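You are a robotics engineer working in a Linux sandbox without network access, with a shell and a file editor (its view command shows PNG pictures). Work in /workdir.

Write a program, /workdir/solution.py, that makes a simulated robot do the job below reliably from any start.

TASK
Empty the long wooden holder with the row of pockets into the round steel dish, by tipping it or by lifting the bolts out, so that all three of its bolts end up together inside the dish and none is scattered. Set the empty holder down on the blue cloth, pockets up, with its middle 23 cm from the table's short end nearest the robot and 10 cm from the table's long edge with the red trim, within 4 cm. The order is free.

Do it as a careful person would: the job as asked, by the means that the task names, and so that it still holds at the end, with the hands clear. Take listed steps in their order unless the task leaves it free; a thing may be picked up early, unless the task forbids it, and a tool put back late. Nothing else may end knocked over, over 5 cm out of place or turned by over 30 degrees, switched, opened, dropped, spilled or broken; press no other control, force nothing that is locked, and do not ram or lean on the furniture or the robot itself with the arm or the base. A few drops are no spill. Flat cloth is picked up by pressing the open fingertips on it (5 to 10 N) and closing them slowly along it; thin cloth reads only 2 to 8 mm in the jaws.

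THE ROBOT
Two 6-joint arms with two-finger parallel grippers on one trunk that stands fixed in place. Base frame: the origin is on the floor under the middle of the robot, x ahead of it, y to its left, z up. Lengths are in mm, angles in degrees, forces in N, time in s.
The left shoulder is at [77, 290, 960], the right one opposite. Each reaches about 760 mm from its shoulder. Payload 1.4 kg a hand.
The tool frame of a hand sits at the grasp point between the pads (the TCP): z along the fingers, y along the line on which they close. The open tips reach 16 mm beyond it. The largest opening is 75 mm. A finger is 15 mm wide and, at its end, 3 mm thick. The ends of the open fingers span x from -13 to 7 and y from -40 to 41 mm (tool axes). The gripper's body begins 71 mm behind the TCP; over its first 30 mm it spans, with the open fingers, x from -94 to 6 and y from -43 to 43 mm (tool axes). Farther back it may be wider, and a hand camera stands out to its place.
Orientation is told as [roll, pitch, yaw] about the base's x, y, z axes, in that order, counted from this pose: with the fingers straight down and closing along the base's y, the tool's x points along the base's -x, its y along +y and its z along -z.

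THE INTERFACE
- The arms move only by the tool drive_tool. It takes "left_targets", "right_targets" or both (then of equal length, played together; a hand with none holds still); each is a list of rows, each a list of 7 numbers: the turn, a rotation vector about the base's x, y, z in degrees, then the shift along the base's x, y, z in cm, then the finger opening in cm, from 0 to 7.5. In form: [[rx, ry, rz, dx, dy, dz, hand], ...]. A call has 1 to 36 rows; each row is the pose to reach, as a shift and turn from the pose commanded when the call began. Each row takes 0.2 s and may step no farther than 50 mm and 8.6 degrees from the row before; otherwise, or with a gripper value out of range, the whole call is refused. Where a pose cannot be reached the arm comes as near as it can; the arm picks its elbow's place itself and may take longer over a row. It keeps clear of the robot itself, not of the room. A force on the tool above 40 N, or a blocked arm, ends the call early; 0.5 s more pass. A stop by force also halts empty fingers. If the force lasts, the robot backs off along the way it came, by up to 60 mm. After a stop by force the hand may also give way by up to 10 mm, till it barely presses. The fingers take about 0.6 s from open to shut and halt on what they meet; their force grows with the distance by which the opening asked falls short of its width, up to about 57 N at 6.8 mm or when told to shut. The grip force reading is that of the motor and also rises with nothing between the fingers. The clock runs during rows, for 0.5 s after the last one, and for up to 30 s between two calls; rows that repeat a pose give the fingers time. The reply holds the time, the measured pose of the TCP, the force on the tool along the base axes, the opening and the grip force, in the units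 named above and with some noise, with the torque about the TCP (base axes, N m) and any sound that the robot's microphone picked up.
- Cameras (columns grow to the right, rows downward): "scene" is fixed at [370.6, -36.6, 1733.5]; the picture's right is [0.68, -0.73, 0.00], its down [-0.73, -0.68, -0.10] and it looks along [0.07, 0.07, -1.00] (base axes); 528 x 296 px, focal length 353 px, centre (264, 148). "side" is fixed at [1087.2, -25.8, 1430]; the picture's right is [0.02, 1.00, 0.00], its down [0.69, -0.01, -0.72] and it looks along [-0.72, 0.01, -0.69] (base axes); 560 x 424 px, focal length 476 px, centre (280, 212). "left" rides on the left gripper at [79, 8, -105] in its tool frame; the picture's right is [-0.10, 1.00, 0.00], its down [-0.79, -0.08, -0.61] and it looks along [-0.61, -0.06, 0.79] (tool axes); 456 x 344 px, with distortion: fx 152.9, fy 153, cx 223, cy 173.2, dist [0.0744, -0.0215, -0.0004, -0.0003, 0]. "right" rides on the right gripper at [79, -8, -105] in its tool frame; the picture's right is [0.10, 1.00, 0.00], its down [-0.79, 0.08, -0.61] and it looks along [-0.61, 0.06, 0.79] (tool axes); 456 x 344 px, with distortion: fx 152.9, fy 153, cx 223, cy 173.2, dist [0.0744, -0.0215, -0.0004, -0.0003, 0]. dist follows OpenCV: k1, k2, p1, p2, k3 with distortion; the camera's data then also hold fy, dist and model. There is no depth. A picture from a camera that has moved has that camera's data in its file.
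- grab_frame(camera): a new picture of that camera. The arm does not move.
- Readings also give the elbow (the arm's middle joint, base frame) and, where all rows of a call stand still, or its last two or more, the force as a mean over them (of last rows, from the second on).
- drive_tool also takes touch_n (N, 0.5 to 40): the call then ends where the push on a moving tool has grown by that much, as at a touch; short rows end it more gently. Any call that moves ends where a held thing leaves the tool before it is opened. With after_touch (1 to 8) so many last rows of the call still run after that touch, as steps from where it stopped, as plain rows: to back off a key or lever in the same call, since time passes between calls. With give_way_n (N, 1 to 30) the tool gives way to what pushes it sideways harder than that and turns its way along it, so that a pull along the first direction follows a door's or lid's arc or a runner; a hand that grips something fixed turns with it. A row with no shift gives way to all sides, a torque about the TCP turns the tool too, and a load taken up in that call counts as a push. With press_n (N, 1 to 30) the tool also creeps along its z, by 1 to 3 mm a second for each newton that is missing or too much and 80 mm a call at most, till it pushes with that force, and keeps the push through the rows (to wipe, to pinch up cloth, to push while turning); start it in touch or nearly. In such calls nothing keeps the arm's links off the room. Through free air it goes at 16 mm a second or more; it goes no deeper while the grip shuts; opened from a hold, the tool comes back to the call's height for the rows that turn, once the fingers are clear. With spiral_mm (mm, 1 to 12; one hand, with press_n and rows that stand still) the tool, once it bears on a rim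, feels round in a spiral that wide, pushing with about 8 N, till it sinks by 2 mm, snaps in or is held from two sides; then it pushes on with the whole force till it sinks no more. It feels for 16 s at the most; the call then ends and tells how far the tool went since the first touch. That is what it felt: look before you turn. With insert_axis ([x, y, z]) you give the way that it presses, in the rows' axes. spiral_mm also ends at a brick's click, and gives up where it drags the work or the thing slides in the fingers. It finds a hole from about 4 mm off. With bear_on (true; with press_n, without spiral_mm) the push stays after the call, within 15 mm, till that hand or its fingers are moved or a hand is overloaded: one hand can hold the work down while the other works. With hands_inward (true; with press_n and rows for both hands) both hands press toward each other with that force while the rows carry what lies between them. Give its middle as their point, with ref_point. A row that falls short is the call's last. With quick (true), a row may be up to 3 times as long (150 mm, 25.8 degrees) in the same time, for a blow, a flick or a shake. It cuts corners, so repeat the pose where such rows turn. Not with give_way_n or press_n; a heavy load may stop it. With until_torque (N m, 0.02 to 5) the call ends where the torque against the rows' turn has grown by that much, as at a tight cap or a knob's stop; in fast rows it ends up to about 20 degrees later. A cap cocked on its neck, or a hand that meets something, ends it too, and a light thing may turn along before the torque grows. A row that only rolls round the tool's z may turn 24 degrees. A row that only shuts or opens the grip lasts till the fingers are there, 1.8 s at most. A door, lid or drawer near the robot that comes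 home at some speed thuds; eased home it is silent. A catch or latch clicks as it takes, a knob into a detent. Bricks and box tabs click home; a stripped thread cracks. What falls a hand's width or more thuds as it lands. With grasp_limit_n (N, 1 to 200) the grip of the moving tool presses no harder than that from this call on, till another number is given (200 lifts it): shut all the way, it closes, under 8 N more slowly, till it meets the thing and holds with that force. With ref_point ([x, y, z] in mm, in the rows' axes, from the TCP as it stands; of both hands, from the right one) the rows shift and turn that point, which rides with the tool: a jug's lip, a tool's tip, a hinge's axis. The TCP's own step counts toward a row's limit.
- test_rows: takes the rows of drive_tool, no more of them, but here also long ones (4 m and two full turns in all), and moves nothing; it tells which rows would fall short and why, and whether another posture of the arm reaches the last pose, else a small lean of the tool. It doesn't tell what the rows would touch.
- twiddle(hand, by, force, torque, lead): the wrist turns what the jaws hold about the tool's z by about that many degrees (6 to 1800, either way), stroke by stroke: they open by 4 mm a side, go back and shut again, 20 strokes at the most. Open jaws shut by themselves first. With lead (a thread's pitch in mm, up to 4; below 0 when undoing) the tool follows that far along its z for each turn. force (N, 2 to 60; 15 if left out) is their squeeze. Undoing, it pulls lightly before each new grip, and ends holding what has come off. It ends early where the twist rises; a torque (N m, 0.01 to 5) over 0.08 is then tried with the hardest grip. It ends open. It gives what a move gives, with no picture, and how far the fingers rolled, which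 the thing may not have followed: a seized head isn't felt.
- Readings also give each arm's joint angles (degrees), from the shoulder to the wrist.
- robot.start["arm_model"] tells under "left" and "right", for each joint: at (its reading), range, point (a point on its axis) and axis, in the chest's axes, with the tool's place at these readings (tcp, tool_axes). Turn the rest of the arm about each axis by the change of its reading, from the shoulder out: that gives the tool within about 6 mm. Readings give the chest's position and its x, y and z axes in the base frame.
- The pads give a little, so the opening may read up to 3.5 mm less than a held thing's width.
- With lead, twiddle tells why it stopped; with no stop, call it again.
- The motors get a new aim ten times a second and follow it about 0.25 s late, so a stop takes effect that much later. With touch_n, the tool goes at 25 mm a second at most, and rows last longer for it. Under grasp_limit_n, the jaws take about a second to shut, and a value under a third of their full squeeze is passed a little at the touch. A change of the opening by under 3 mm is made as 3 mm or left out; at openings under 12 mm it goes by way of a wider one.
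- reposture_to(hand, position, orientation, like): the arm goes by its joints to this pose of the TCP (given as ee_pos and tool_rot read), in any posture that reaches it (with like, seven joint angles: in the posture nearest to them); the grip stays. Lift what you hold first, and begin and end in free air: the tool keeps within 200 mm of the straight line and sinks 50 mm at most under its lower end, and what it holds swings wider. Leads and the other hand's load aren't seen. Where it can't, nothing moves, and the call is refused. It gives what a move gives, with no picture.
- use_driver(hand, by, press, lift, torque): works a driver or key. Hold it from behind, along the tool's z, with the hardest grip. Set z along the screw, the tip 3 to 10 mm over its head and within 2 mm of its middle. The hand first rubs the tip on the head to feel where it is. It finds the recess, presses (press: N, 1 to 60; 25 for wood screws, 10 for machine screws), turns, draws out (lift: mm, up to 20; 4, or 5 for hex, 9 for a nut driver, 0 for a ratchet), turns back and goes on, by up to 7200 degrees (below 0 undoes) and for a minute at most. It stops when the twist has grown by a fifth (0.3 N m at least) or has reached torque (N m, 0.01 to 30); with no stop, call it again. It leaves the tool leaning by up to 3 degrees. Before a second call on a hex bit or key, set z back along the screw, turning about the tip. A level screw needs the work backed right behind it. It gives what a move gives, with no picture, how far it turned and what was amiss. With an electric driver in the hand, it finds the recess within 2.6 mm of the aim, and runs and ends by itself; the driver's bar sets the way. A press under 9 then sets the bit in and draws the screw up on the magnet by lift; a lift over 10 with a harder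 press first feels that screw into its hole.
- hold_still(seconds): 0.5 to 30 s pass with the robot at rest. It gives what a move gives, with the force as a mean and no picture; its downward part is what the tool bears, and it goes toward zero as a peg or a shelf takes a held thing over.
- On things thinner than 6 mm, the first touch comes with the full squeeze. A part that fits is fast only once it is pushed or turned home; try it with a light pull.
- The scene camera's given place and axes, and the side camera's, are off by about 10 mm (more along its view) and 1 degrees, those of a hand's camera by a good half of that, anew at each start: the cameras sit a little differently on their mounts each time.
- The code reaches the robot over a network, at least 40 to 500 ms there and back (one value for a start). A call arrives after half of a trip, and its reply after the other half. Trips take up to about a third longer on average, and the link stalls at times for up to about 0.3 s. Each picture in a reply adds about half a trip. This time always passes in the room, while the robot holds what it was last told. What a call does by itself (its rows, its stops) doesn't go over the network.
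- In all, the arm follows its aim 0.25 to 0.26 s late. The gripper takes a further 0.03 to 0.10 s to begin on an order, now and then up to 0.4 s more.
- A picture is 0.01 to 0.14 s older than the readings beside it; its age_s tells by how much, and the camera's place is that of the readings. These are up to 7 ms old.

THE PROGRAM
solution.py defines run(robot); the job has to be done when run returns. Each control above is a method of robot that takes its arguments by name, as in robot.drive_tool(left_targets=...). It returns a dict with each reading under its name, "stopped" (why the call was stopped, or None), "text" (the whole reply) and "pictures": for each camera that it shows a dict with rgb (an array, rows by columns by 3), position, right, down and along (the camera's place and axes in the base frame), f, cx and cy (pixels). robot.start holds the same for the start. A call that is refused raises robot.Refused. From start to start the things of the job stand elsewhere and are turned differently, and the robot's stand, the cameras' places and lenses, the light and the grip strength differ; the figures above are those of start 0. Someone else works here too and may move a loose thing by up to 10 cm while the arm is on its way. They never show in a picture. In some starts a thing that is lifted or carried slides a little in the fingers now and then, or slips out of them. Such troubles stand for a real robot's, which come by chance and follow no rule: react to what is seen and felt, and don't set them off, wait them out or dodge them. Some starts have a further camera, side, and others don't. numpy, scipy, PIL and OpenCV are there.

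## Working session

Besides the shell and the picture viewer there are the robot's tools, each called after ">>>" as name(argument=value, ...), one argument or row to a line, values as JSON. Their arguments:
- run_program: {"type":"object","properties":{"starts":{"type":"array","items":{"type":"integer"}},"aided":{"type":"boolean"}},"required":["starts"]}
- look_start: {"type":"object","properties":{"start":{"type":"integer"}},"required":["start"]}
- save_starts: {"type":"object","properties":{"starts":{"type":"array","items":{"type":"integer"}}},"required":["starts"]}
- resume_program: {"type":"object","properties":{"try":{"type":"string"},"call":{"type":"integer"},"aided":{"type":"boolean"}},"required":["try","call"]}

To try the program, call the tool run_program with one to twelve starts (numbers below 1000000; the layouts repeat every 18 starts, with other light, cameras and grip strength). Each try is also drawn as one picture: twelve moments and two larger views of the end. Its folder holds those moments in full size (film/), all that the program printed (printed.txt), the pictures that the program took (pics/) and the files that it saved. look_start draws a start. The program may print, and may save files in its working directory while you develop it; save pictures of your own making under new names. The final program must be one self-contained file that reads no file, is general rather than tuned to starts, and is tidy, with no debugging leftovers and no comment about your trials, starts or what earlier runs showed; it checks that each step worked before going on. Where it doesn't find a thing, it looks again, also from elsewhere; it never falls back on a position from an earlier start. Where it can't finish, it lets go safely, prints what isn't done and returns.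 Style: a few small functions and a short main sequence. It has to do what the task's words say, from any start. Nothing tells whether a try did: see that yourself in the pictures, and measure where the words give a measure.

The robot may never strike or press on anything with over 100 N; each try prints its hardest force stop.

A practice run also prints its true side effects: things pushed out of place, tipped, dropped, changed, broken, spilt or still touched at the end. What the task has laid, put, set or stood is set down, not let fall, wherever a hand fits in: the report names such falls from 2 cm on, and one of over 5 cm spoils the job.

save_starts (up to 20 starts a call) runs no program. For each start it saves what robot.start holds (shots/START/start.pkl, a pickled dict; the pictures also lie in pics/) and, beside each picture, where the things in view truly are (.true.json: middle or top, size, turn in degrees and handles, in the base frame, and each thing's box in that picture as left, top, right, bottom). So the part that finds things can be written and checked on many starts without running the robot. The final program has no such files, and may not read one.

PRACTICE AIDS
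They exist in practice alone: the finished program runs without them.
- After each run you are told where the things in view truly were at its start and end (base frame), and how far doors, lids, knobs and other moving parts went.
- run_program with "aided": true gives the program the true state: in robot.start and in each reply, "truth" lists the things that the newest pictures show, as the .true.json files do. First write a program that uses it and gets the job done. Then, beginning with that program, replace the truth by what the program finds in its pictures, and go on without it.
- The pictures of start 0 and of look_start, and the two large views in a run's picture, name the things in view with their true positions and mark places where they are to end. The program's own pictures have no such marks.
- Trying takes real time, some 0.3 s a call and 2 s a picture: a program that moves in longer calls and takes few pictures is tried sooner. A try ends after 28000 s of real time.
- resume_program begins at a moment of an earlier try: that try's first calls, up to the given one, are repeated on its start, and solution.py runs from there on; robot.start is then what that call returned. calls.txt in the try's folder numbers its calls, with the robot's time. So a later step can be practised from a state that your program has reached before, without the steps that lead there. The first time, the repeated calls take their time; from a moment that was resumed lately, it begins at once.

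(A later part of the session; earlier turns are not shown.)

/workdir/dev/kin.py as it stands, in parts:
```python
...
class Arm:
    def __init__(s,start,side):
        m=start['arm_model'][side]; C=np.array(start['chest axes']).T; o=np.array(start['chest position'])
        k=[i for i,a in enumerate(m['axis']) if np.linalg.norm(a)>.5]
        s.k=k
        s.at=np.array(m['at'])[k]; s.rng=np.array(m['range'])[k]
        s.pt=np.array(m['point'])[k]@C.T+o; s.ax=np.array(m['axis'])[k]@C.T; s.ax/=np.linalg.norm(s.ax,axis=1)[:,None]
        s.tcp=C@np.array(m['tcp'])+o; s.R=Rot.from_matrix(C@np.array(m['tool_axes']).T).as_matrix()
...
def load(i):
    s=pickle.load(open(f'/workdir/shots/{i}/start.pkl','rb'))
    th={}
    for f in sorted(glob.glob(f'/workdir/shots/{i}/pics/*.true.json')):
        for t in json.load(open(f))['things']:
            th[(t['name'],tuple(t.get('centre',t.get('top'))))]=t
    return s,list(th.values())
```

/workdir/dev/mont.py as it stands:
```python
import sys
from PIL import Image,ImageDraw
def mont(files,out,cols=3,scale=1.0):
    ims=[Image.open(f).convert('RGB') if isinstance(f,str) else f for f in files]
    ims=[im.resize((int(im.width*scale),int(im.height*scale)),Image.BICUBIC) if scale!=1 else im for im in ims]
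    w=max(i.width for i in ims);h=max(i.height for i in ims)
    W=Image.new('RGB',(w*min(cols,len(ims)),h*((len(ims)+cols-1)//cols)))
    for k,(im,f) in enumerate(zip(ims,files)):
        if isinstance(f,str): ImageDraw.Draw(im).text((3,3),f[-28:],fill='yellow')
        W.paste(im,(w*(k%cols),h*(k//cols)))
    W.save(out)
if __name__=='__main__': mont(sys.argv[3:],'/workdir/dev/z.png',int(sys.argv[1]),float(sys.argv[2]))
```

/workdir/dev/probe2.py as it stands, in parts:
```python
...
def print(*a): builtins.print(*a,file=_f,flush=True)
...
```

View /workdir/dev/z.png

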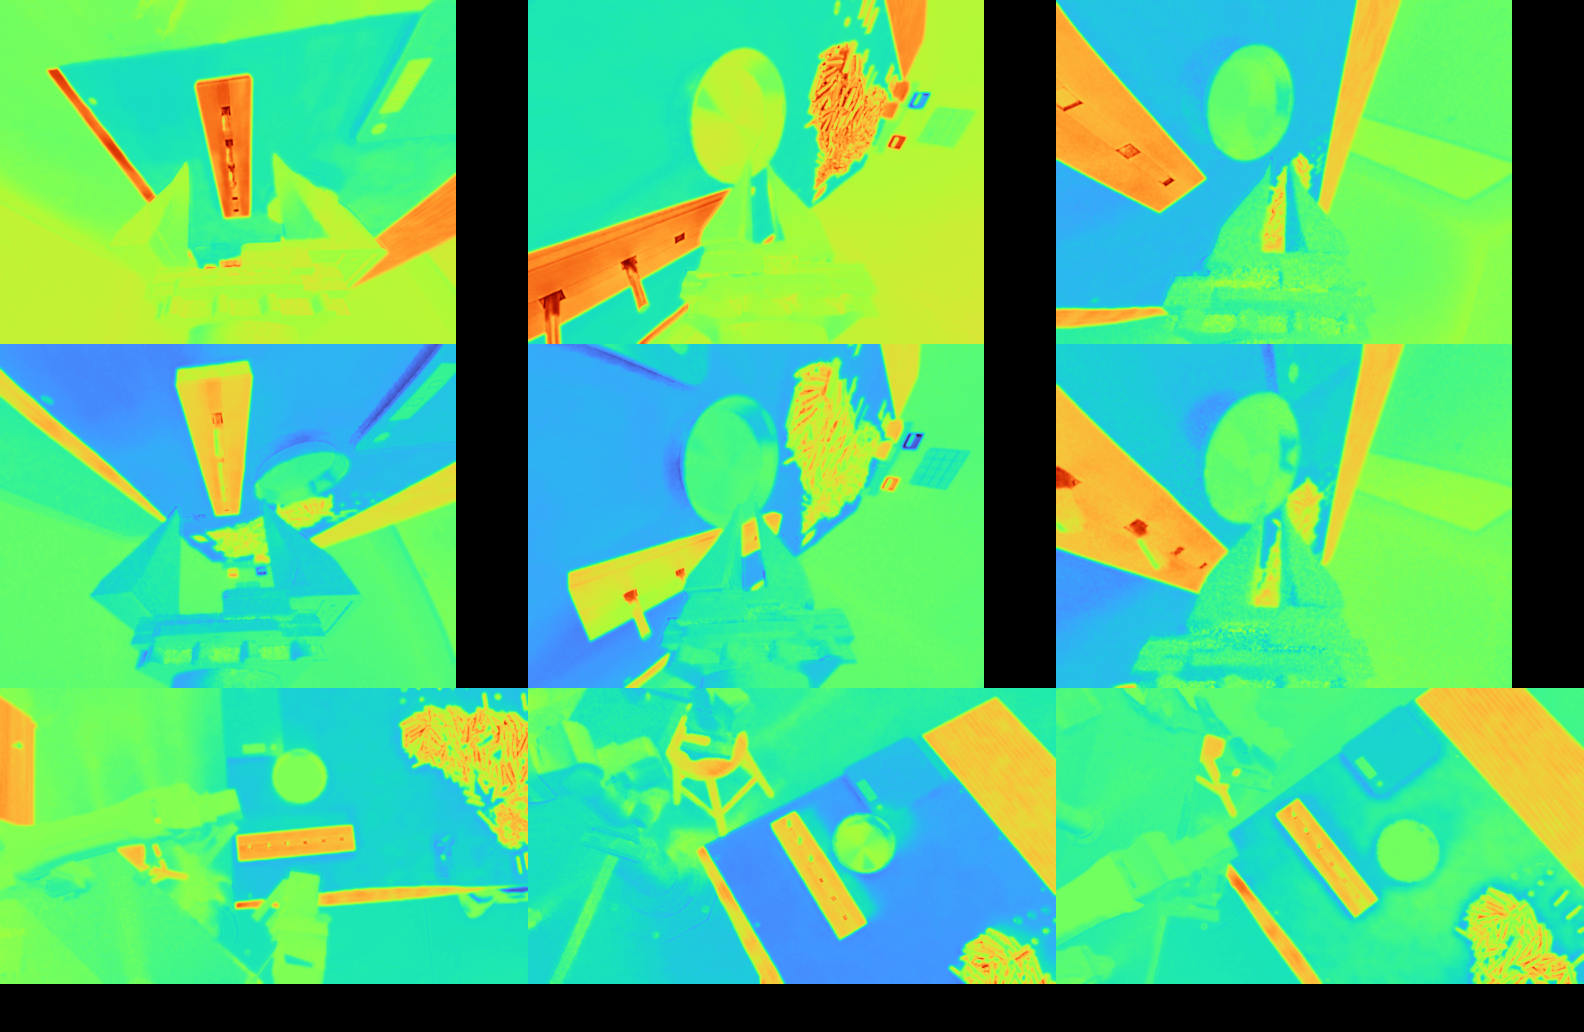

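```bash
cd /workdir; mkdir -p src; cat > src/a_head.py <<'E'
"""Lift the three bolts out of the wooden holder into the steel dish, then set the holder down at its place.

Lengths are in mm and angles in degrees, in the robot's base frame, unless said otherwise.
The fixed cameras find the table, the holder and the dish; the hand's camera then measures each
thing against the fingers just before they go down to it.
"""
from dataclasses import dataclass, replace
from itertools import product

import cv2
import numpy as np
from scipy.ndimage import map_coordinates
from scipy.spatial.transform import Rotation

TABLE_Z = 760.0
GOAL_FROM_END, GOAL_FROM_TRIM = 230.0, 100.0
HOLDER_L, HOLDER_W, HOLDER_H = 320.0, 70.0, 24.0
POCKETS, POCKET_W, POCKET_DEPTH = np.arange(-125.0, 126.0, 50.0), 14.0, 12.0
BOLTS, BOLT_L, BOLT_R = 3, 65.0, 6.0
BOLT_TOP = HOLDER_H - POCKET_DEPTH + BOLT_L
DISH_R, DISH_FLOOR_R, DISH_H, DISH_FLOOR_H = 73.5, 60.0, 41.0, 2.0
OPEN, TIP = 75.0, 16.0
UP = np.array([0.0, 0.0, 1.0])
DOWN = np.diag([-1.0, 1.0, -1.0])


class Trouble(Exception):
    """A step did not work out as planned."""


# ---------------------------------------------------------------- geometry

def turn(vector):
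    """Rotation matrix (or a stack of them) of a rotation vector in degrees."""
    return Rotation.from_rotvec(np.array(vector, float), degrees=True).as_matrix()


def turn_vector(matrix):
    return Rotation.from_matrix(matrix).as_rotvec(degrees=True)


def heading(vector):
    return np.degrees(np.arctan2(vector[..., 1], vector[..., 0]))


def wrap(angle, period=360.0):
    return (angle + period / 2) % period - period / 2


def length(vectors):
    return np.linalg.norm(vectors, axis=-1)


def line(a, b, n):
    return np.linspace(np.array(a, float), np.array(b, float), n)


@dataclass
class Place:
    """Where a thing stands: the middle of its foot and its turn about the vertical."""
    at: np.ndarray
    yaw: float = 0.0

    @property
    def axes(self):
        return turn(self.yaw * UP)

    def world(self, points):
        return np.asarray(points, float) @ self.axes.T + self.at

    def local(self, points):
        return (points - self.at) @ self.axes


def hand_parts(opening):
    """The hand in its tool frame, as stacks of rectangles (z, x from, x to, y from, y to)."""
    finger = [(TIP, -10, 3), (-14, -42, 8), (-44, -80, 22), (-52, -94, 25), (-72, -94, 25)]
    half = opening / 2
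    fingers = [[(z, x, 7, s * half, s * (half + t)) for z, x, t in finger] for s in (-1, 1)]
    body = [(-67, -94, 7, -46, 46), (-104, -94, 7, -46, 46)]
    wrist = [(-104, -78, -10, -34, 34), (-200, -78, -10, -34, 34)]
    bracket = [(-116, -10, 70, -14, 14), (-134, -10, 70, -14, 14)]
    camera = [(-96, 68, 102, -22, 22), (-132, 68, 102, -22, 22)]
    return [np.array(part, float) for part in (*fingers, body, wrist, bracket, camera)]


def outline(rectangle, spacing=np.inf):
    z, x0, x1, y0, y1 = rectangle
    corners = np.array([(x0, y0, z), (x1, y0, z), (x1, y1, z), (x0, y1, z)])
    sides = zip(corners, np.roll(corners, -1, 0))
    return np.vstack([line(a, b, 2 + int(length(b - a) / spacing))[:-1] for a, b in sides])


def hand_points(opening, spacing=12.0):
    """Points on the surface of the hand, in its tool frame."""
    points = []
    for part in hand_parts(opening):
        for a, b in zip(part, part[1:]):
            points += [outline(r, spacing) for r in line(a, b, 2 + int((a[0] - b[0]) / spacing))]
    return np.unique(np.vstack(points).round(), axis=0)


E
cat > src/b_see.py <<'E'
# ---------------------------------------------------------------- seeing

def smooth(image, sigma):
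    return cv2.GaussianBlur(image.astype(np.float32), (0, 0), sigma)


def ramp(value, low, high):
    return np.clip((value - low) / (high - low), 0, 1)


class View:
    """A picture and its camera. A hand's camera may truly be turned about the fingertips by `lean`."""

    def __init__(self, picture):
        self.picture = picture
        self.eye = self.pivot = np.array(picture["position"], float)
        self.axes = np.array([picture[k] for k in ("right", "down", "along")], float)
        self.lean = np.zeros(3)
        self.on_hand = False
        self.rgb = smooth(picture["rgb"], 0.6)
        log = np.log(self.rgb + 10)
        self.light = log.mean(2)
        self.warm = log[..., 0] - log[..., 2]
        self.red = log[..., 0] - 2 * log[..., 1] + log[..., 2]
        self.free = np.ones(self.light.shape, np.float32)

    def mount(self, tcp, tool, opening, lean):
        """Tell the view that it rides on this hand, and blank out what the hand hides."""
        self.pivot, self.lean, self.on_hand = tcp, np.array(lean, float), True
        for part in hand_parts(opening)[:3]:
            for a, b in zip(part, part[1:]):
                pixels = self.project(np.vstack([outline(a), outline(b)]) @ tool.T + tcp, np.zeros(3))
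                pixels = pixels[np.isfinite(pixels[:, 0])]
                cv2.fillConvexPoly(self.free, cv2.convexHull(pixels.round().astype(np.int32)), 0)
        self.free[int(self.project(tool @ [7, 0, -80] + tcp, np.zeros(3))[1]):] = 0
        self.free = cv2.erode(self.free, np.ones((5, 5)))

    def project(self, points, lean=None):
        p = self.picture
        lean = turn(self.lean if lean is None else lean)
        v = ((points - self.pivot) @ lean + self.pivot - self.eye) @ self.axes.T
        x, y = np.moveaxis(v[..., :2] / np.where(v[..., 2:] > 5, v[..., 2:], np.nan), -1, 0)
        k1, k2, p1, p2, k3 = p.get("dist", np.zeros(5))
        r2 = np.where(x * x + y * y < 4, x * x + y * y, np.nan)
        gain = 1 + r2 * (k1 + r2 * (k2 + r2 * k3))
        u = x * gain + 2 * p1 * x * y + p2 * (r2 + 2 * x * x)
        w = y * gain + 2 * p2 * x * y + p1 * (r2 + 2 * y * y)
        return np.stack([p["cx"] + p["f"] * u, p["cy"] + p.get("fy", p["f"]) * w], -1)

    def read(self, image, pixels):
        """The image's values at these pixels; NaN where they are hidden or outside of it."""
        where = np.moveaxis(np.nan_to_num(pixels, nan=-9.0), -1, 0)[::-1]
        free = map_coordinates(self.free, where, order=1) > 0.99
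        return np.where(free, map_coordinates(image, where, order=1), np.nan)

    def from_above(self, image, grid):
        return self.read(image, self.project(grid))

    def cloth_warmth(self, grid):
        warm, light = self.from_above(self.warm, grid), self.from_above(self.light, grid)
        if np.isfinite(warm).sum() < 200:
            raise Trouble("the table is out of sight")
        return np.percentile(warm[light >= np.nanmedian(light)], 30)


def level_grid(place, height, xs, ys, cell):
    x, y = np.meshgrid(np.arange(*xs, cell), np.arange(*ys, cell))
    return place.world(np.stack([x, y, np.full(x.shape, float(height))], -1))


def kernel_mean(image, kernel):
    """Mean of the known values under the kernel at each cell, and the share of them that is known."""
    kernel = (kernel / kernel.sum()).astype(np.float32)
    total, known = (cv2.filter2D(a.astype(np.float32), -1, kernel, borderType=cv2.BORDER_CONSTANT)
                    for a in (np.nan_to_num(image), np.isfinite(image)))
    return total / np.maximum(known, 0.05), known


def find_steps(view, image, pixels, normals, reach, least):
    """How far along each normal the image steps down most steeply; NaN where it does not."""
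    t = np.arange(-reach - 1.5, reach + 1.6, 0.5)
    profile = view.read(image, pixels[:, None] + t[:, None] * normals[:, None])
    drop, t = profile[:, :-4] - profile[:, 4:], t[2:-2]
    peak = (drop[:, 1:-1] >= drop[:, :-2]) & (drop[:, 1:-1] >= drop[:, 2:]) & (drop[:, 1:-1] > least)
    merit = np.where(peak, np.minimum(drop[:, 1:-1], 4 * least) * np.exp(-(t[1:-1] / reach) ** 2 / 2), 0)
    rows, k = np.arange(len(drop)), merit.argmax(1) + 1
    a, b, c = drop[rows, k - 1], drop[rows, k], drop[rows, k + 1]
    return np.where(merit.max(1) > 0, t[k] + 0.25 * (c - a) / np.maximum(2 * b - a - c, 1e-6), np.nan)


def fit_edges(view, edges, project, start, spread, reaches):
    """Lay a model's edges on the picture's. Returns its parameters and the share of edge points met.

    `edges` lists (points, outward directions, image, least step, farthest search in pixels);
    `project(points, parameters)` gives their pixels, and `spread` is the parameters' uncertainty.
    """
    x, spread = np.array(start, float), np.array(spread, float)
    points, outward = (np.vstack([e[k] for e in edges]) for k in (0, 1))
    along = np.vstack([e[5] for e in edges])
    groups = np.split(np.arange(len(points)), np.cumsum([len(e[0]) for e in edges])[:-1])
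    for reach in reaches:
        pixels = project(points, x)
        normals = (project(points + along, x) - pixels)[:, ::-1] * [1, -1]
        normals *= np.sign(((project(points + outward, x) - pixels) * normals).sum(1))[:, None]
        normals /= np.maximum(length(normals), 1e-9)[:, None]
        step = np.full(len(points), np.nan)
        for (_, _, image, least, farthest, _), g in zip(edges, groups):
            if reach <= farthest:
                step[g] = find_steps(view, image, pixels[g], normals[g], reach, least)
        slope = np.stack([((project(points, x + 0.01 * d) - pixels) * normals).sum(1) * 100
                          for d in np.diag(spread)], 1)
        ok = np.isfinite(step) & np.isfinite(slope).all(1)
        slope, off, change = slope[ok], (x - start) / spread, np.zeros(len(x))
        for scale in (reach, reach / 2, reach / 4, reach / 4):
            weight = 0.5 / (1 + ((step[ok] - slope @ change) / scale) ** 2) ** 2 / max(1, scale)
            change = np.linalg.solve(slope.T * weight @ slope + np.eye(len(x)), slope.T * weight @ step[ok] - off)
        x += change * spread
    visible = np.isfinite(view.read(view.light, pixels))
    met = np.abs(step) < 1.2
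    return x, [(met[g].sum(), visible[g].sum()) for g in groups]


def straight_edge(a, b, outward, n):
    points = line(a, b, n + 2)[1:-1]
    along = (points[-1] - points[0]) / length(points[-1] - points[0])
    return points, np.tile(np.array(outward, float), (n, 1)), np.tile(along, (n, 1))


def edge_group(edges, image, least, farthest=np.inf):
    points, outward, along = (np.vstack(part) for part in zip(*edges))
    return points, outward, image, least, farthest, along


def fit_thing(view, edges, rough, spread, reaches):
    """Refine a thing's place; from a hand, also its height and the camera's lean."""
    def project(points, x):
        return view.project(Place(x[:3], x[3]).world(points), x[4:])

    spread = [30, 30, *spread] if view.on_hand else [30, 30, 0.01, 10, 0.01, 0.01, 0.01]
    x, met = fit_edges(view, edges, project, [*rough.at, rough.yaw, *view.lean], spread, reaches)
    return Place(x[:3], x[3]), x[4:], met


def find_table(view):
    """The corner where the red trim ends, with x along the trim and y into the cloth or out of it."""
    grid = level_grid(Place(TABLE_Z * UP), 0, (0, 1100), (-700, 700), 4.0)
    red = (view.from_above(view.red, grid) > 0.3) & (view.from_above(view.warm, grid) > 0.1)
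    count, labels, stats, _ = cv2.connectedComponentsWithStats(red.astype(np.uint8))
    if count < 2 or stats[1:, cv2.CC_STAT_AREA].max() < 120:
        raise Trouble("the red trim is not in sight")
    trim = grid[labels == 1 + stats[1:, cv2.CC_STAT_AREA].argmax()]
    blue = view.rgb[..., 2] - 0.5 * view.rgb[..., 0]
    table = Place(trim.mean(0), heading(np.linalg.svd(trim - trim.mean(0), full_matrices=False)[2][0]))
    sides = [np.nan_to_num(view.from_above(blue, level_grid(table, 0, (-150, 150), ys, 5.0))).mean()
             for ys in ((25, 90), (-90, -25))]
    table.yaw += 0 if sides[0] > sides[1] else 180
    band = view.from_above(blue, level_grid(table, 0, (-700, 700), (30, 250), 4.0))
    profile = np.where(np.isfinite(band).mean(0) > 0.3, np.nan_to_num(band).sum(0), np.nan)
    profile /= np.maximum(np.isfinite(band).sum(0), 1)
    rise = np.nan_to_num(np.convolve(profile, np.r_[np.ones(6), 0, -np.ones(6)] / 6, "same"))
    ends, xs = np.percentile(table.local(trim)[:, 0], [0.5, 99.5]), np.arange(-700, 700, 4.0)
    merit = np.maximum(rise * (xs < ends[0] + 40), -rise * (xs > ends[1] - 40))
    if merit.max() < 0.25 * max(sides):
        raise Trouble("the table's end is not in sight")
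    way = np.sign(rise[merit.argmax()])
    table.at = table.world([xs[merit.argmax()], -12, 0])
    edges = [edge_group([straight_edge((0, 0, 0), (way * 450, 0, 0), (0, -1, 0), 50)], view.red, 0.08),
             edge_group([straight_edge((0, 30, 0), (0, 330, 0), (-way, 0, 0), 40)], blue, 0.1 * max(sides))]
    corner, _, met = fit_thing(View.fixed(view), edges, table, None, (8, 6, 4, 3, 2))
    if min(n for n, _ in met) < 12:
        raise Trouble("the table's edges are not clear")
    return corner, way, met


def search_holder(view, table):
    """The best match on the table for a wood-coloured bar of the holder's size."""
    cell = 4.0
    grid = level_grid(table, HOLDER_H, (-120, 900), (-120, 680), cell)
    cloth = view.cloth_warmth(grid[40:-40:3, 40:-40:3])
    wood = view.from_above(ramp(view.warm - cloth, 0.25, 0.6) * ramp(view.red, 0.3, 0.15), grid)
    x, y = np.meshgrid(*[np.arange(-50, 51) * cell] * 2)
    best = 0, None
    for yaw in np.arange(-90, 90, 4.0):
        c, s = np.cos(np.radians(yaw)), np.sin(np.radians(yaw))
        out = np.maximum(abs(c * x + s * y) - HOLDER_L / 2, abs(c * y - s * x) - HOLDER_W / 2)
        inside, known = kernel_mean(wood, out < -2)
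        around, known_around = kernel_mean(wood, (out > 6) & (out < 26))
        score = (inside - around) * np.sqrt(np.maximum(np.minimum(known, known_around), 0))
        if score.max() > best[0]:
            best = score.max(), Place(grid.reshape(-1, 3)[score.argmax()] - HOLDER_H * UP, table.yaw + yaw)
    return best


def holder_edges(view, holder):
    """The holder's outline as this view sees it, and the mouths of its pockets."""
    eye = holder.local(view.eye)
    sides, mouths = [], []
    for normal in np.array([(1.0, 0, 0), (-1, 0, 0), (0, 1, 0), (0, -1, 0)]):
        half, along = np.array([HOLDER_L, HOLDER_W, 0]) / 2, np.cross(UP, normal)
        middle = normal * half + UP * HOLDER_H * ((eye - normal * half) @ normal < 0)
        sides.append(straight_edge(middle - along * half, middle + along * half, normal, 50 if normal[1] else 14))
        for x in POCKETS:
            middle = [x, 0, HOLDER_H] + normal * POCKET_W / 2
            mouths.append(straight_edge(middle - along * POCKET_W / 2, middle + along * POCKET_W / 2, normal, 2))
    return [edge_group(sides, view.warm, 0.12), edge_group(mouths, -view.light, 0.2, 4 * view.on_hand)]


def search_dish(view, table):
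    """The best match on the table for a steel ring of the dish's size."""
    cell = 4.0
    grid = level_grid(table, DISH_H, (-40, 900), (-40, 680), cell)
    cloth = view.cloth_warmth(grid[20:-20:3, 20:-20:3])
    warm, light = view.from_above(view.warm - cloth, grid), view.from_above(view.light, grid)
    angles = np.radians(np.arange(0, 360, 7.5))
    pad = int(DISH_R / cell) + 4
    def ring(image, radius):
        padded = np.pad(image, pad, constant_values=np.nan)
        shifts = (pad + np.c_[np.sin(angles), np.cos(angles)] * radius / cell).round().astype(int)
        return np.array([padded[i:i + image.shape[0], j:j + image.shape[1]] for i, j in shifts])
    inner, outer = ring(warm, DISH_R - 7), ring(warm, DISH_R + 7)
    shade = ring(light, DISH_R + 7) - ring(light, DISH_R - 5)
    rim = np.clip(np.clip((inner - outer) / 0.15, -1, 1) + np.clip(np.abs(shade) / 0.6, 0, 0.5), -1, 1)
    score = np.nan_to_num(rim).mean(0) / np.sqrt(np.maximum(np.isfinite(rim).mean(0), 0.3))
    x, y = np.meshgrid(*[np.arange(-pad, pad + 1) * cell] * 2)
    score -= kernel_mean(ramp(warm, 0.55, 0.75), np.hypot(x, y) < DISH_R)[0]
    return score.max(), Place(grid.reshape(-1, 3)[score.argmax()] - DISH_H * UP)


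def circle_edge(radius, height, n):
    angles = np.linspace(0, 2 * np.pi, n, endpoint=False)
    outward = np.c_[np.cos(angles), np.sin(angles), np.zeros(n)]
    return outward * radius + height * UP, outward, np.cross(UP, outward)


E
sed -i 's/View.fixed(view)/view/' src/b_see.py
cat > dev/t_scene.py <<'E'
import sys,time,glob,os;sys.path.insert(0,'/workdir/dev')
from kin import load
exec(open('/workdir/src/a_head.py').read()+open('/workdir/src/b_see.py').read())
np.set_printoptions(suppress=True,precision=0,linewidth=200)
cam=sys.argv[1]
ids=[int(a) for a in sys.argv[2:]] or sorted(int(os.path.basename(d)) for d in glob.glob('/workdir/shots/*'))
for i in ids:
    s,th=load(i);T={t['name']:t for t in th}
    if cam not in s['pictures']: print(i,'no cam');continue
    v=View(s['pictures'][cam]);t0=time.time()
    c=T['left end of the cloth'];tt=Place(np.array(c['top']),c['yaw']);tt=Place(tt.world([-230,-210,0]),tt.yaw)
    try: tab,way,met=find_table(v)
    except Trouble as e: print(i,e);tab=tt;way=1;met=0
    sh,h=search_holder(v,tab); h,_,mh=fit_thing(v,holder_edges(v,h),h,None,(4,3,2,2))
    sd,d=search_dish(v,tab)
    b=T['pocket block'];dd=T['steel parts dish']
    print(i,'goal',(tab.world([230*way,100,0])-tt.world([230,100,0]))[:2],'%.1f'%wrap(tab.yaw-tt.yaw),np.array(met)[...,0] if met else 0,'| holder %.2f'%sh,(h.at-b['centre'])[:2],'%.1f'%wrap(h.yaw-b['yaw'],180),np.array(mh[0]),'| dish %.2f'%sd,(d.at-dd['centre'])[:2],'%.1fs'%(time.time()-t0))
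E
python3 dev/t_scene.py scene
```

```text
0 the table's edges are not clear
0 goal [0. 0.] 0.0 0 | holder 0.96 [ -8. -10.] 2.3 [128 128] | dish 1.00 [-12.  -4.] 0.6s
1 the table's edges are not clear
1 goal [0. 0.] 0.0 0 | holder 0.97 [-23.   3.] 0.1 [120 128] | dish 1.00 [-22.   6.] 0.5s
2 goal [   1. -563.] -0.2 [15 17] | holder 0.31 [ 452. -812.] -0.2 [ 0 70] | dish 0.51 [  95. -681.] 0.5s
3 goal [ 198. -184.] 1.7 [39 16] | holder 0.03 [ 429. -118.] 24.1 [18 89] | dish 0.60 [ 177. -405.] 0.5s
4 the table's edges are not clear
4 goal [0. 0.] 0.0 0 | holder 0.99 [9. 4.] 0.1 [128 128] | dish 1.00 [11.  0.] 0.5s
5 goal [-11.  13.] -0.8 [37 40] | holder 0.97 [-17.  10.] -0.4 [114 128] | dish 0.99 [-13.   9.] 0.5s
6 goal [20.  8.] 0.7 [50 40] | holder 0.98 [16.  5.] 0.6 [128 128] | dish 1.00 [15. 10.] 0.5s
7 goal [ 10. -10.] -0.3 [26 40] | holder 0.98 [  6. -18.] 0.3 [128 128] | dish 1.00 [  5. -17.] 0.5s
8 goal [-13.  -1.] -1.5 [23 18] | holder 0.97 [-14.  -7.] -0.6 [128 128] | dish 0.99 [-13. -10.] 0.5s
9 goal [  6. -21.] 1.0 [26 26] | holder 0.97 [  1. -18.] 1.5 [128 128] | dish 0.95 [ -5. -14.] 0.5s
10 goal [-3. -6.] 0.6 [50 40] | holder 0.98 [-10.  -9.] 1.3 [128 128] | dish 1.00 [-17.  -8.] 0.5s
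11 goal [15. 13.] -0.5 [47 26] | holder 0.99 [8. 7.] -0.1 [128 128] | dish 1.00 [5. 9.] 0.5s
12 goal [ -8. -11.] -1.0 [50 22] | holder 0.98 [-10. -17.] 0.5 [112 128] | dish 1.00 [ -9. -13.] 0.5sTraceback (most recent call last):
  File "/workdir/dev/t_scene.py", line 14, in <module>
    sh,h=search_holder(v,tab); h,_,mh=fit_thing(v,holder_edges(v,h),h,None,(4,3,2,2))
         ~~~~~~~~~~~~~^^^^^^^
  File "<string>", line 281, in search_holder
  File "<string>", line 164, in cloth_warmth
Trouble: the table is out of sight
```

>>> save_starts(
  starts=[18,19,20,21,22,23,24,25,26,27,28,29,30,31,32,33,34,35,36,37],
)

```text
shots/18: start.pkl, pics/000_scene.true.json, pics/000_right.true.json, pics/000_left.true.json, pics/000_side.true.json
shots/19: start.pkl, pics/000_scene.true.json, pics/000_right.true.json, pics/000_left.true.json, pics/000_side.true.json
shots/20: start.pkl, pics/000_scene.true.json, pics/000_right.true.json, pics/000_left.true.json, pics/000_side.true.json
shots/21: start.pkl, pics/000_scene.true.json, pics/000_right.true.json, pics/000_left.true.json, pics/000_side.true.json
shots/22: start.pkl, pics/000_scene.true.json, pics/000_right.true.json, pics/000_left.true.json, pics/000_side.true.json
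shots/23: start.pkl, pics/000_scene.true.json, pics/000_right.true.json, pics/000_left.true.json, pics/000_side.true.json
shots/24: start.pkl, pics/000_scene.true.json, pics/000_right.true.json, pics/000_left.true.json, pics/000_side.true.json
shots/25: start.pkl, pics/000_scene.true.json, pics/000_right.true.json, pics/000_left.true.json, pics/000_side.true.json
shots/26: start.pkl, pics/000_scene.true.json, pics/000_right.true.json, pics/000_left.true.json, pics/000_side.true.json
shots/27: start.pkl, pics/000_scene.true.json, pics/000_right.true.json, pics/000_left.true.json, pics/000_side.true.json
shots/28: start.pkl, pics/000_scene.true.json, pics/000_right.true.json, pics/000_left.true.json, pics/000_side.true.json
shots/29: start.pkl, pics/000_scene.true.json, pics/000_right.true.json, pics/000_left.true.json, pics/000_side.true.json
shots/30: start.pkl, pics/000_scene.true.json, pics/000_right.true.json, pics/000_left.true.json, pics/000_side.true.json
shots/31: start.pkl, pics/000_scene.true.json, pics/000_right.true.json, pics/000_left.true.json, pics/000_side.true.json
shots/32: start.pkl, pics/000_scene.true.json, pics/000_right.true.json, pics/000_left.true.json, pics/000_side.true.json
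shots/33: start.pkl, pics/000_scene.true.json, pics/000_right.true.json, pics/000_left.true.json, pics/000_side.true.json
shots/34: start.pkl, pics/000_scene.true.json, pics/000_right.true.json, pics/000_left.true.json, pics/000_side.true.json
shots/35: start.pkl, pics/000_scene.true.json, pics/000_right.true.json, pics/000_left.true.json, pics/000_side.true.json
shots/36: start.pkl, pics/000_scene.true.json, pics/000_right.true.json, pics/000_left.true.json, pics/000_side.true.json
shots/37: start.pkl, pics/000_scene.true.json, pics/000_right.true.json, pics/000_left.true.json, pics/000_side.true.json
```

```bash
cd /workdir; python3 - <<'E'
import pickle,numpy as np,sys
sys.path.insert(0,'dev')
from mont import *
ims=[]
for i in range(18,38):
    s=pickle.load(open(f'/workdir/shots/{i}/start.pkl','rb'))
    im=Image.fromarray(s['pictures']['scene']['rgb']);ImageDraw.Draw(im).text((3,3),str(i),fill='yellow');ims.append(im)
mont(ims,'dev/z.png',4,0.75)
E
```

```text
(no output)
```

View /workdir/dev/z.png

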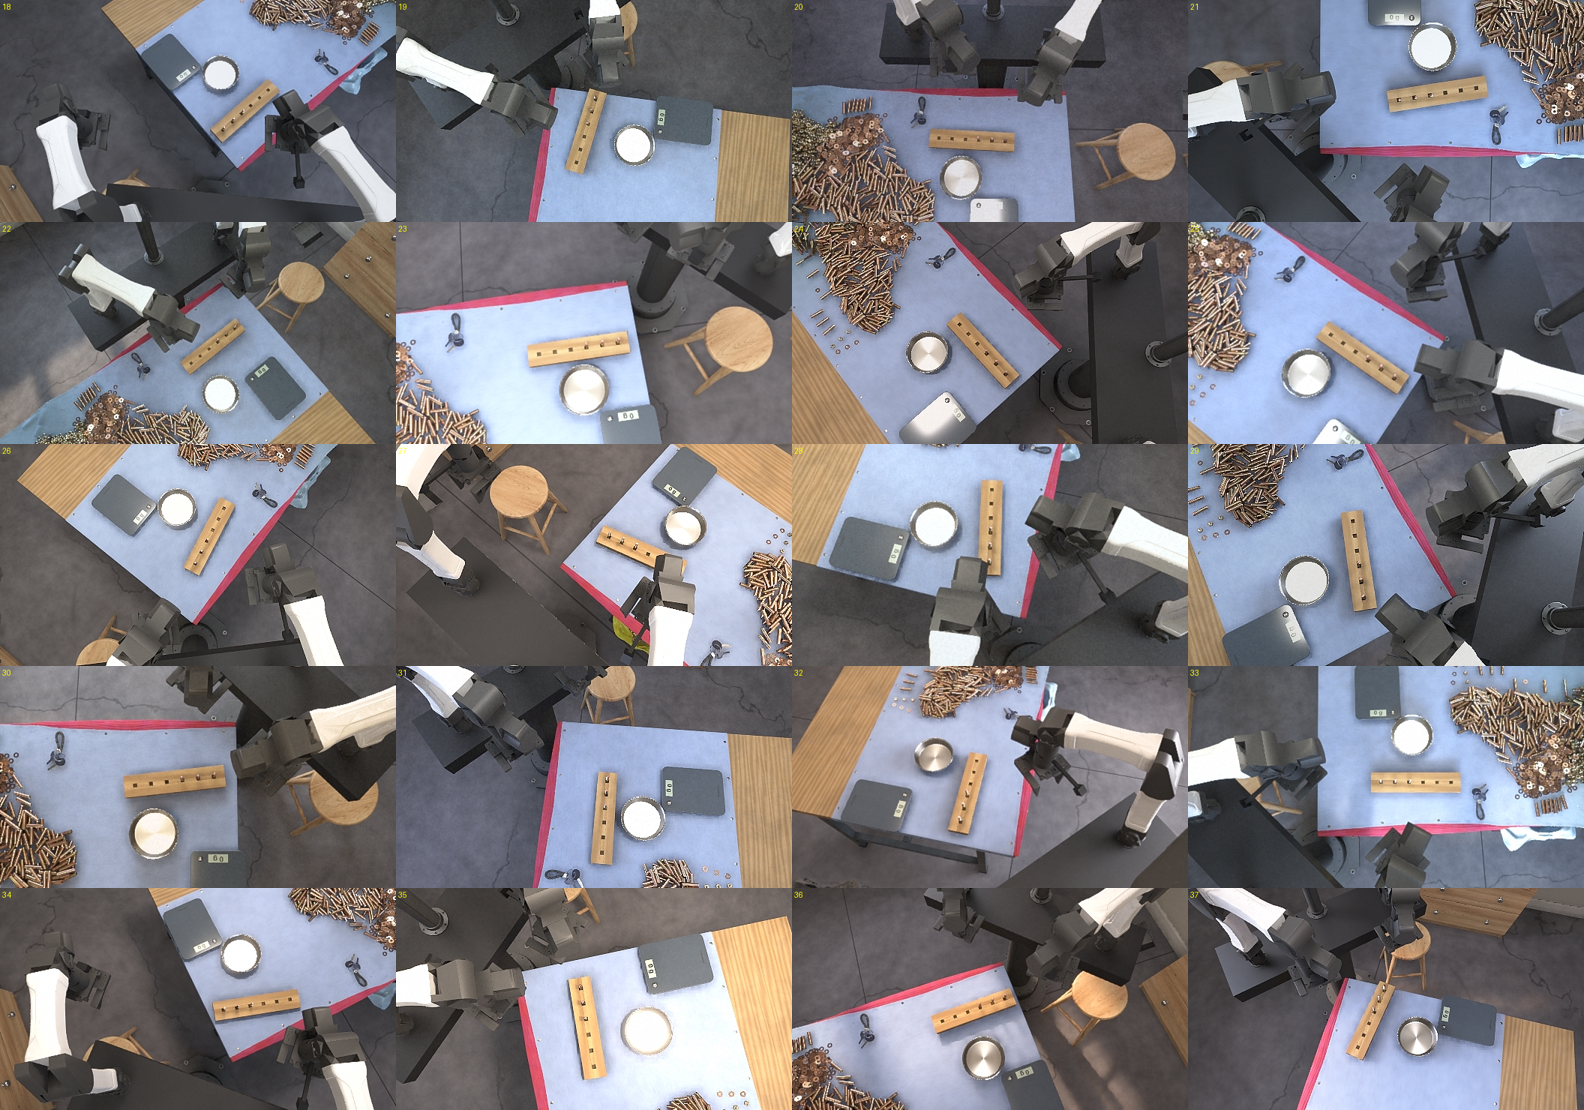

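```bash
cd /workdir; python3 - <<'E'
s=open('src/b_see.py').read()
a=s.index('def find_table');b=s.index('def search_holder')
s=s[:a]+'''def find_trim(view):
    """Points of the red trim, and a frame on it with x along it and y towards the cloth."""
    grid = level_grid(Place(TABLE_Z * UP), 0, (0, 1100), (-700, 700), 4.0)
    red = (view.from_above(view.red, grid) > 0.35) & (view.from_above(view.warm, grid) > 0.1)
    trim = grid[cv2.morphologyEx(red.astype(np.uint8), cv2.MORPH_OPEN, np.ones((2, 2))) > 0]
    if len(trim) < 120:
        raise Trouble("the red trim is not in sight")
    dx, dy, x, y = cv2.fitLine(trim[:, :2].astype(np.float32), cv2.DIST_L1, 0, 0.01, 0.01)[:, 0]
    frame = Place(np.array([x, y, TABLE_Z]), heading(np.array([dx, dy])))
    sides = [np.nan_to_num(view.from_above(view.blue, level_grid(frame, 0, (-250, 250), ys, 5.0))).mean()
             for ys in ((25, 150), (-150, -25))]
    frame.yaw += 0 if sides[0] > sides[1] else 180
    return trim[abs(frame.local(trim)[:, 1]) < 25], frame


def find_table(view):
    """The table's near corner on the red trim, with x along the trim and y across the cloth.

    The second result is 1 where the table runs from that corner along x, and -1 where against it.
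    """
    trim, frame = find_trim(view)
    ends = np.percentile(frame.local(trim)[:, 0], [0.3, 99.7])
    def cloth(x0, x1):
        blue = view.from_above(view.blue, level_grid(frame, 0, (x0, x1), (30, 330), 5.0))
        return np.nanmedian(blue) if np.isfinite(blue).mean() > 0.15 else np.nan
    rises = [way * (cloth(end + 12, end + 50) - cloth(end - 50, end - 12)) for end, way in zip(ends, (1, -1))]
    k = np.nan_to_num(rises).argmax()
    if not rises[k] > 0.25 * cloth(*ends):
        raise Trouble("the table's end is not in sight")
    way = 1 - 2 * k
    edges = [edge_group([straight_edge((0, 0, 0), (way * 450, 0, 0), (0, -1, 0), 50)], view.red, 0.08),
             edge_group([straight_edge((0, 30, 0), (0, 330, 0), (-way, 0, 0), 40)], view.blue, 0.2 * rises[k])]
    corner, _, met = fit_thing(view, edges, Place(frame.world([ends[k], -12, 0]), frame.yaw), (8, 6, 4, 3, 2))
    if min(n for n, _ in met) < 12:
        raise Trouble("the table's edges are not clear")
    return corner, way


'''+s[b:]
s=s.replace('''        self.free = np.ones''','''        self.blue = self.rgb[..., 2] - 0.5 * self.rgb[..., 0]
        self.free = np.ones''')
s=s.replace("def fit_thing(view, edges, rough, spread, reaches):","def fit_thing(view, edges, rough, reaches, spread=(10, 3, 3, 3, 3)):")
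open('src/b_see.py','w').write(s)
s=open('dev/t_scene.py').read()
s=s.replace("tab,way,met=find_table(v)","tab,way=find_table(v);met=0").replace("h,None,(4","h,(4").replace(",np.array(met)[...,0] if met else 0","")
open('dev/t_scene.py','w').write(s)
E
python3 dev/t_scene.py scene
```

```text
0 goal [ 0. -4.] 0.7 | holder 0.97 [-9. -9.] 2.3 [128 128] | dish 1.00 [-12.  -3.] 0.6s
1 the table's end is not in sight
1 goal [0. 0.] 0.0 | holder 0.97 [-23.   3.] 0.1 [120 128] | dish 1.00 [-22.   6.] 0.5s
2 the table's end is not in sight
2 goal [0. 0.] 0.0 | holder 0.60 [ 2. 66.] -1.3 [ 62 128] | dish 0.73 [-8. 20.] 0.5s
3 goal [-9. 18.] 0.1 | holder 0.99 [-9. 13.] 0.8 [128 128] | dish 0.99 [-6. 16.] 0.5s
4 the table's edges are not clear
4 goal [0. 0.] 0.0 | holder 0.99 [9. 4.] 0.1 [128 128] | dish 1.00 [11.  0.] 0.5s
5 goal [-11.  13.] -0.8 | holder 0.97 [-17.  10.] -0.4 [114 128] | dish 0.99 [-13.   9.] 0.5s
6 goal [20.  8.] 0.7 | holder 0.98 [16.  5.] 0.6 [128 128] | dish 1.00 [15. 10.] 0.5s
7 goal [ 10. -10.] -0.2 | holder 0.98 [  6. -18.] 0.3 [128 128] | dish 1.00 [  5. -16.] 0.4s
8 goal [ 174. -192.] 2.7 | holder 0.59 [671.  46.] -11.9 [50 71] | dish 0.59 [ 634. -530.] 0.5s
9 goal [  6. -21.] 1.0 | holder 0.97 [  1. -18.] 1.5 [128 128] | dish 0.95 [ -5. -14.] 0.5s
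10 goal [-3. -6.] 0.5 | holder 0.98 [-10.  -9.] 1.3 [128 128] | dish 1.00 [-16.  -8.] 0.5s
11 goal [15. 13.] -0.5 | holder 0.99 [8. 7.] -0.1 [128 128] | dish 1.00 [5. 3.] 0.5s
12 the table's edges are not clear
12 goal [0. 0.] 0.0 | holder 0.98 [-10. -17.] 0.5 [117 128] | dish 1.00 [ -6. -13.] 0.5sTraceback (most recent call last):
  File "/workdir/dev/t_scene.py", line 15, in <module>
    sd,d=search_dish(v,tab)
         ~~~~~~~~~~~^^^^^^^
  File "<string>", line 322, in search_dish
  File "<string>", line 165, in cloth_warmth
Trouble: the table is out of sight
```

```bash
cd /workdir; python3 - <<'E'
s=open('src/b_see.py').read()
a=s.index('    def cloth(x0, x1):');b=s.index('    k = np.nan_to_num(rises)')
s=s[:a]+'''
    def cloth(*xs):
        blue = view.from_above(view.blue, level_grid(frame, 0, sorted(xs), (30, 330), 5.0))
        return np.nanmedian(blue) if np.isfinite(blue).mean() > 0.1 else np.nan

    rises = [cloth(x + 12 * way, x + 50 * way) - np.fmax(*(cloth(x - 12 * way, x - d * way) for d in (50, 300)))
             for x, way in zip(ends, (1, -1))]
'''+s[b:]
open('src/b_see.py','w').write(s)
E
cat > dev/t_hand.py <<'E'
import sys,time,glob,os,pickle;sys.path.insert(0,'/workdir/dev')
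from mont import *
exec(open('/workdir/src/a_head.py').read()+open('/workdir/src/b_see.py').read())
np.set_printoptions(suppress=True,precision=1,linewidth=200)
def overlay(v,edges,pl,lean,sc=2):
    im=Image.fromarray(v.picture['rgb']).resize((v.rgb.shape[1]*sc,v.rgb.shape[0]*sc),Image.BICUBIC);d=ImageDraw.Draw(im)
    for e in edges:
        for x,y in v.project(pl.world(e[0]),lean):
            if np.isfinite(x): x=(x+.5)*sc;y=(y+.5)*sc;d.rectangle((x-.6,y-.6,x+.6,y+.6),fill='lime')
    c,_=cv2.findContours((v.free<.5).astype(np.uint8),cv2.RETR_LIST,cv2.CHAIN_APPROX_SIMPLE)
    for k in c:
        if len(k)>2:d.line([tuple((p[0]+.5)*sc) for p in k],fill='cyan')
    return im
if __name__=='__main__':
  ims=[]
  for st in (7,13):
    L,P,T=pickle.load(open(f'/workdir/runs/005_start{st}/log.pkl','rb'))
    c=T['left end of the cloth'];tt=Place(np.array(c['top']),c['yaw']);tt=Place(tt.world([-230,-210,0]),tt.yaw)
    b=T['pocket block'];tb=Place(np.array(b['centre'])-12*UP,b['yaw']);td=Place(np.array(T['steel parts dish']['centre'])-21*UP)
    for i,p in enumerate(P):
        if p['cam'] not in('left','right'): continue
        v=View(p['pic']);v.mount(*p['pose'],p['w'],[0,0,0])
        sh,h0=search_holder(v,tt); sd,d0=search_dish(v,tt)
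        e=holder_edges(v,h0)
        h,lean,m=fit_thing(v,e,Place(h0.at,tb.yaw),(14,10,7,5,4,3,2,2),(10,.3,4,4,4))
        ed=[edge_group([circle_edge(DISH_R,DISH_H,72)],v.warm,0.05)]
        d,l2,m2=fit_thing(v,ed,d0,(12,8,6,4,3,2,2),(10,.01,4,4,.1))
        print(st,i,p['cam'],'%.2f'%sh,(h0.at-tb.at)[:2],'fit',h.at-tb.at,'lean',lean,np.array(m).ravel(),'| dish %.2f'%sd,(d0.at-td.at)[:2],d.at-td.at,l2,np.array(m2[0]))
        if (st,i) in((7,1),(7,8),(13,1)): ims.append(overlay(v,e,h,lean))
        if (st,i) in((13,9),): ims.append(overlay(v,ed,d,l2))
  mont(ims,'/workdir/dev/z.png',2,.9)
E
python3 dev/t_hand.py
```

```text
7 1 left 0.94 [-2.  10.7] fit [3.9 5.1 4.3] lean [-1.1 -0.9 -1. ] [128 128  35  48] | dish 0.44 [-93.1 251.6] [-87.5 252.2   0.7] [-0.3  0.3  0. ] [ 8 39]
7 2 left 0.93 [-2.  10.7] fit [3.  4.7 4.3] lean [-0.9 -0.8 -0.8] [128 128  38  48] | dish 0.56 [-87.5 246. ] [-85.1 250.8   0.1] [-0.3 -0.3 -0. ] [ 8 35]
7 3 left 0.95 [-2.  10.7] fit [3.6 5.9 3.7] lean [-0.6 -1.3 -1. ] [128 128  34  48] | dish 0.54 [-84.6 254.4] [-87.  253.9  -0.1] [ 0.2  0.  -0. ] [ 8 37]
7 4 left 0.82 [ 0.9 13.6] fit [3.6 5.6 3.3] lean [-0.8 -1.2 -0.9] [100 106  36  48] | dish 0.56 [ 3.  19.7] [-0.6 12.8 -0.2] [-0.3  0.3  0. ] [19 22]
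7 5 left 0.69 [ 0.9 13.6] fit [3.7 5.4 3.5] lean [-0.7 -1.1 -1.2] [68 78 23 35] | dish 0.69 [ 0.2 16.9] [-3.4 12.8 -0.2] [0.1 0.6 0. ] [30 32]
7 6 left 0.61 [ 0.9 13.6] fit [3.1 7.4 4.1] lean [-0.1 -0.9 -0.9] [55 57 10 14] | dish 0.74 [ 0.2 16.9] [-2.4 13.4 -0.2] [0.  0.6 0. ] [38 40]
7 7 left 0.87 [6.5 2.3] fit [2.9 4.8 3.4] lean [-0.8 -0.9 -0.9] [128 128  39  48] | dish 0.63 [ 3. 14.] [-0.1 11.   0. ] [-0.   0.5  0. ] [27 27]
7 8 left 0.80 [0.9 2.3] fit [2.7 3.6 2.1] lean [-0.4 -1.1 -0.9] [87 87 27 36] | dish 0.85 [ 0.2 11.2] [-4.2  8.3  2.4] [-0.1  0.3  0. ] [51 52]
7 9 left 0.61 [ 20.7 -11.9] fit [ 12.6 -13.6  -0.4] lean [-0.9 -1.4 -0.1] [55 57  7 24] | dish 0.97 [8.7 2.7] [1.9 5.3 7.4] [ 0.2  0.9 -0. ] [63 67]
7 11 left 0.50 [ 77.2 -51.5] fit [ 66.2 -65.5   0.3] lean [-0.1 -0.9 -0.7] [25 30  4 17] | dish 0.88 [8.7 2.7] [3.7 5.8 6.7] [ 0.4  1.  -0. ] [56 59]
7 12 right 0.66 [-4.8  2.3] fit [-1.9 -0.4  1.7] lean [-1.3 -2.2 -0. ] [58 58 11 22] | dish 0.98 [-8.3  2.7] [-6.6  2.3  1.3] [-0.6 -0.3  0. ] [65 70]
7 14 right 0.62 [-2.   5.1] fit [-3.1 -0.7  2.2] lean [-1.7 -1.7  0.1] [52 53 12 16] | dish 0.91 [-5.4  5.5] [-5.8  3.5  3.3] [-0.4 -0.5  0. ] [56 61]
13 1 left 0.94 [-5.7  3.1] fit [0.3 1.4 2.6] lean [-0.3 -1.2  0.8] [128 128  27  48] | dish 0.76 [-7.2  1.7] [-3.3  0.2 -0.4] [-0.2 -0.1  0. ] [51 64]
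13 2 left 0.92 [-8.5  0.3] fit [-1.  -0.3  2.9] lean [-0.3 -1.2  0.9] [128 128  26  48] | dish 0.74 [-7.2 -4. ] [-4.2 -3.1  0.4] [-0.6 -0.3 -0. ] [49 63]
13 3 left 0.97 [-8.5  6. ] fit [-0.7 -0.2  2.3] lean [-0.4 -1.   0.8] [128 128  28  48] | dish 0.75 [-10.   -1.2] [-3.2 -2.1  1.1] [-0.7 -0.7  0. ] [48 59]
13 4 left 0.90 [-8.5  6. ] fit [0.  0.8 2.4] lean [-0.2 -1.2  0.8] [128 128  29  48] | dish 0.68 [-7.2  1.7] [-5.4  0.1  2.7] [ 0.1 -0.5  0. ] [39 56]
13 5 left 0.81 [-5.7  8.8] fit [0.5 1.3 2.5] lean [-0.  -1.3  0.7] [78 80 30 48] | dish 0.84 [-10.   -1.2] [-2.7 -0.2 -0.6] [-0.2 -0.  -0. ] [59 72]
13 6 left 0.80 [-11.3   8.8] fit [-8.   7.   2.8] lean [-0.9 -0.6  0.8] [ 80 100   4  25] | dish 0.85 [-10.   -1.2] [-1.8 -0.   0.8] [-0.  -0.6 -0. ] [56 72]
13 7 left 0.72 [ 2.8 17.3] fit [-3.6  2.5 -1.9] lean [-1.2 -0.   0.2] [71 76 18 24] | dish 0.85 [-1.5 13. ] [-2.3  6.7  1.5] [-1.2 -0.6  0. ] [61 68]
13 9 left 0.57 [ 5.6 14.5] fit [-1.   3.  -1.8] lean [-1.  -0.7  0.4] [42 46 12 21] | dish 0.85 [-1.5 13. ] [-0.9  6.5  2.4] [-1.6 -0.9  0. ] [55 58]
13 10 right 0.70 [-25.5   6. ] fit [-15.1  -8.    0.1] lean [-2.4 -0.5  0.2] [83 86 18 40] | dish 0.94 [-29.8  -4. ] [-13.1  -1.4  -7.8] [ 0.2 -3.1  0. ] [64 72]
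13 12 right 0.56 [-62.3  54.1] fit [-53.7  39.   -2.3] lean [-2.  -1.4  0.2] [54 59  1 24] | dish 0.68 [-24.2   1.7] [-10.9   1.6  -7.9] [ 1.  -2.9  0. ] [47 63]
```

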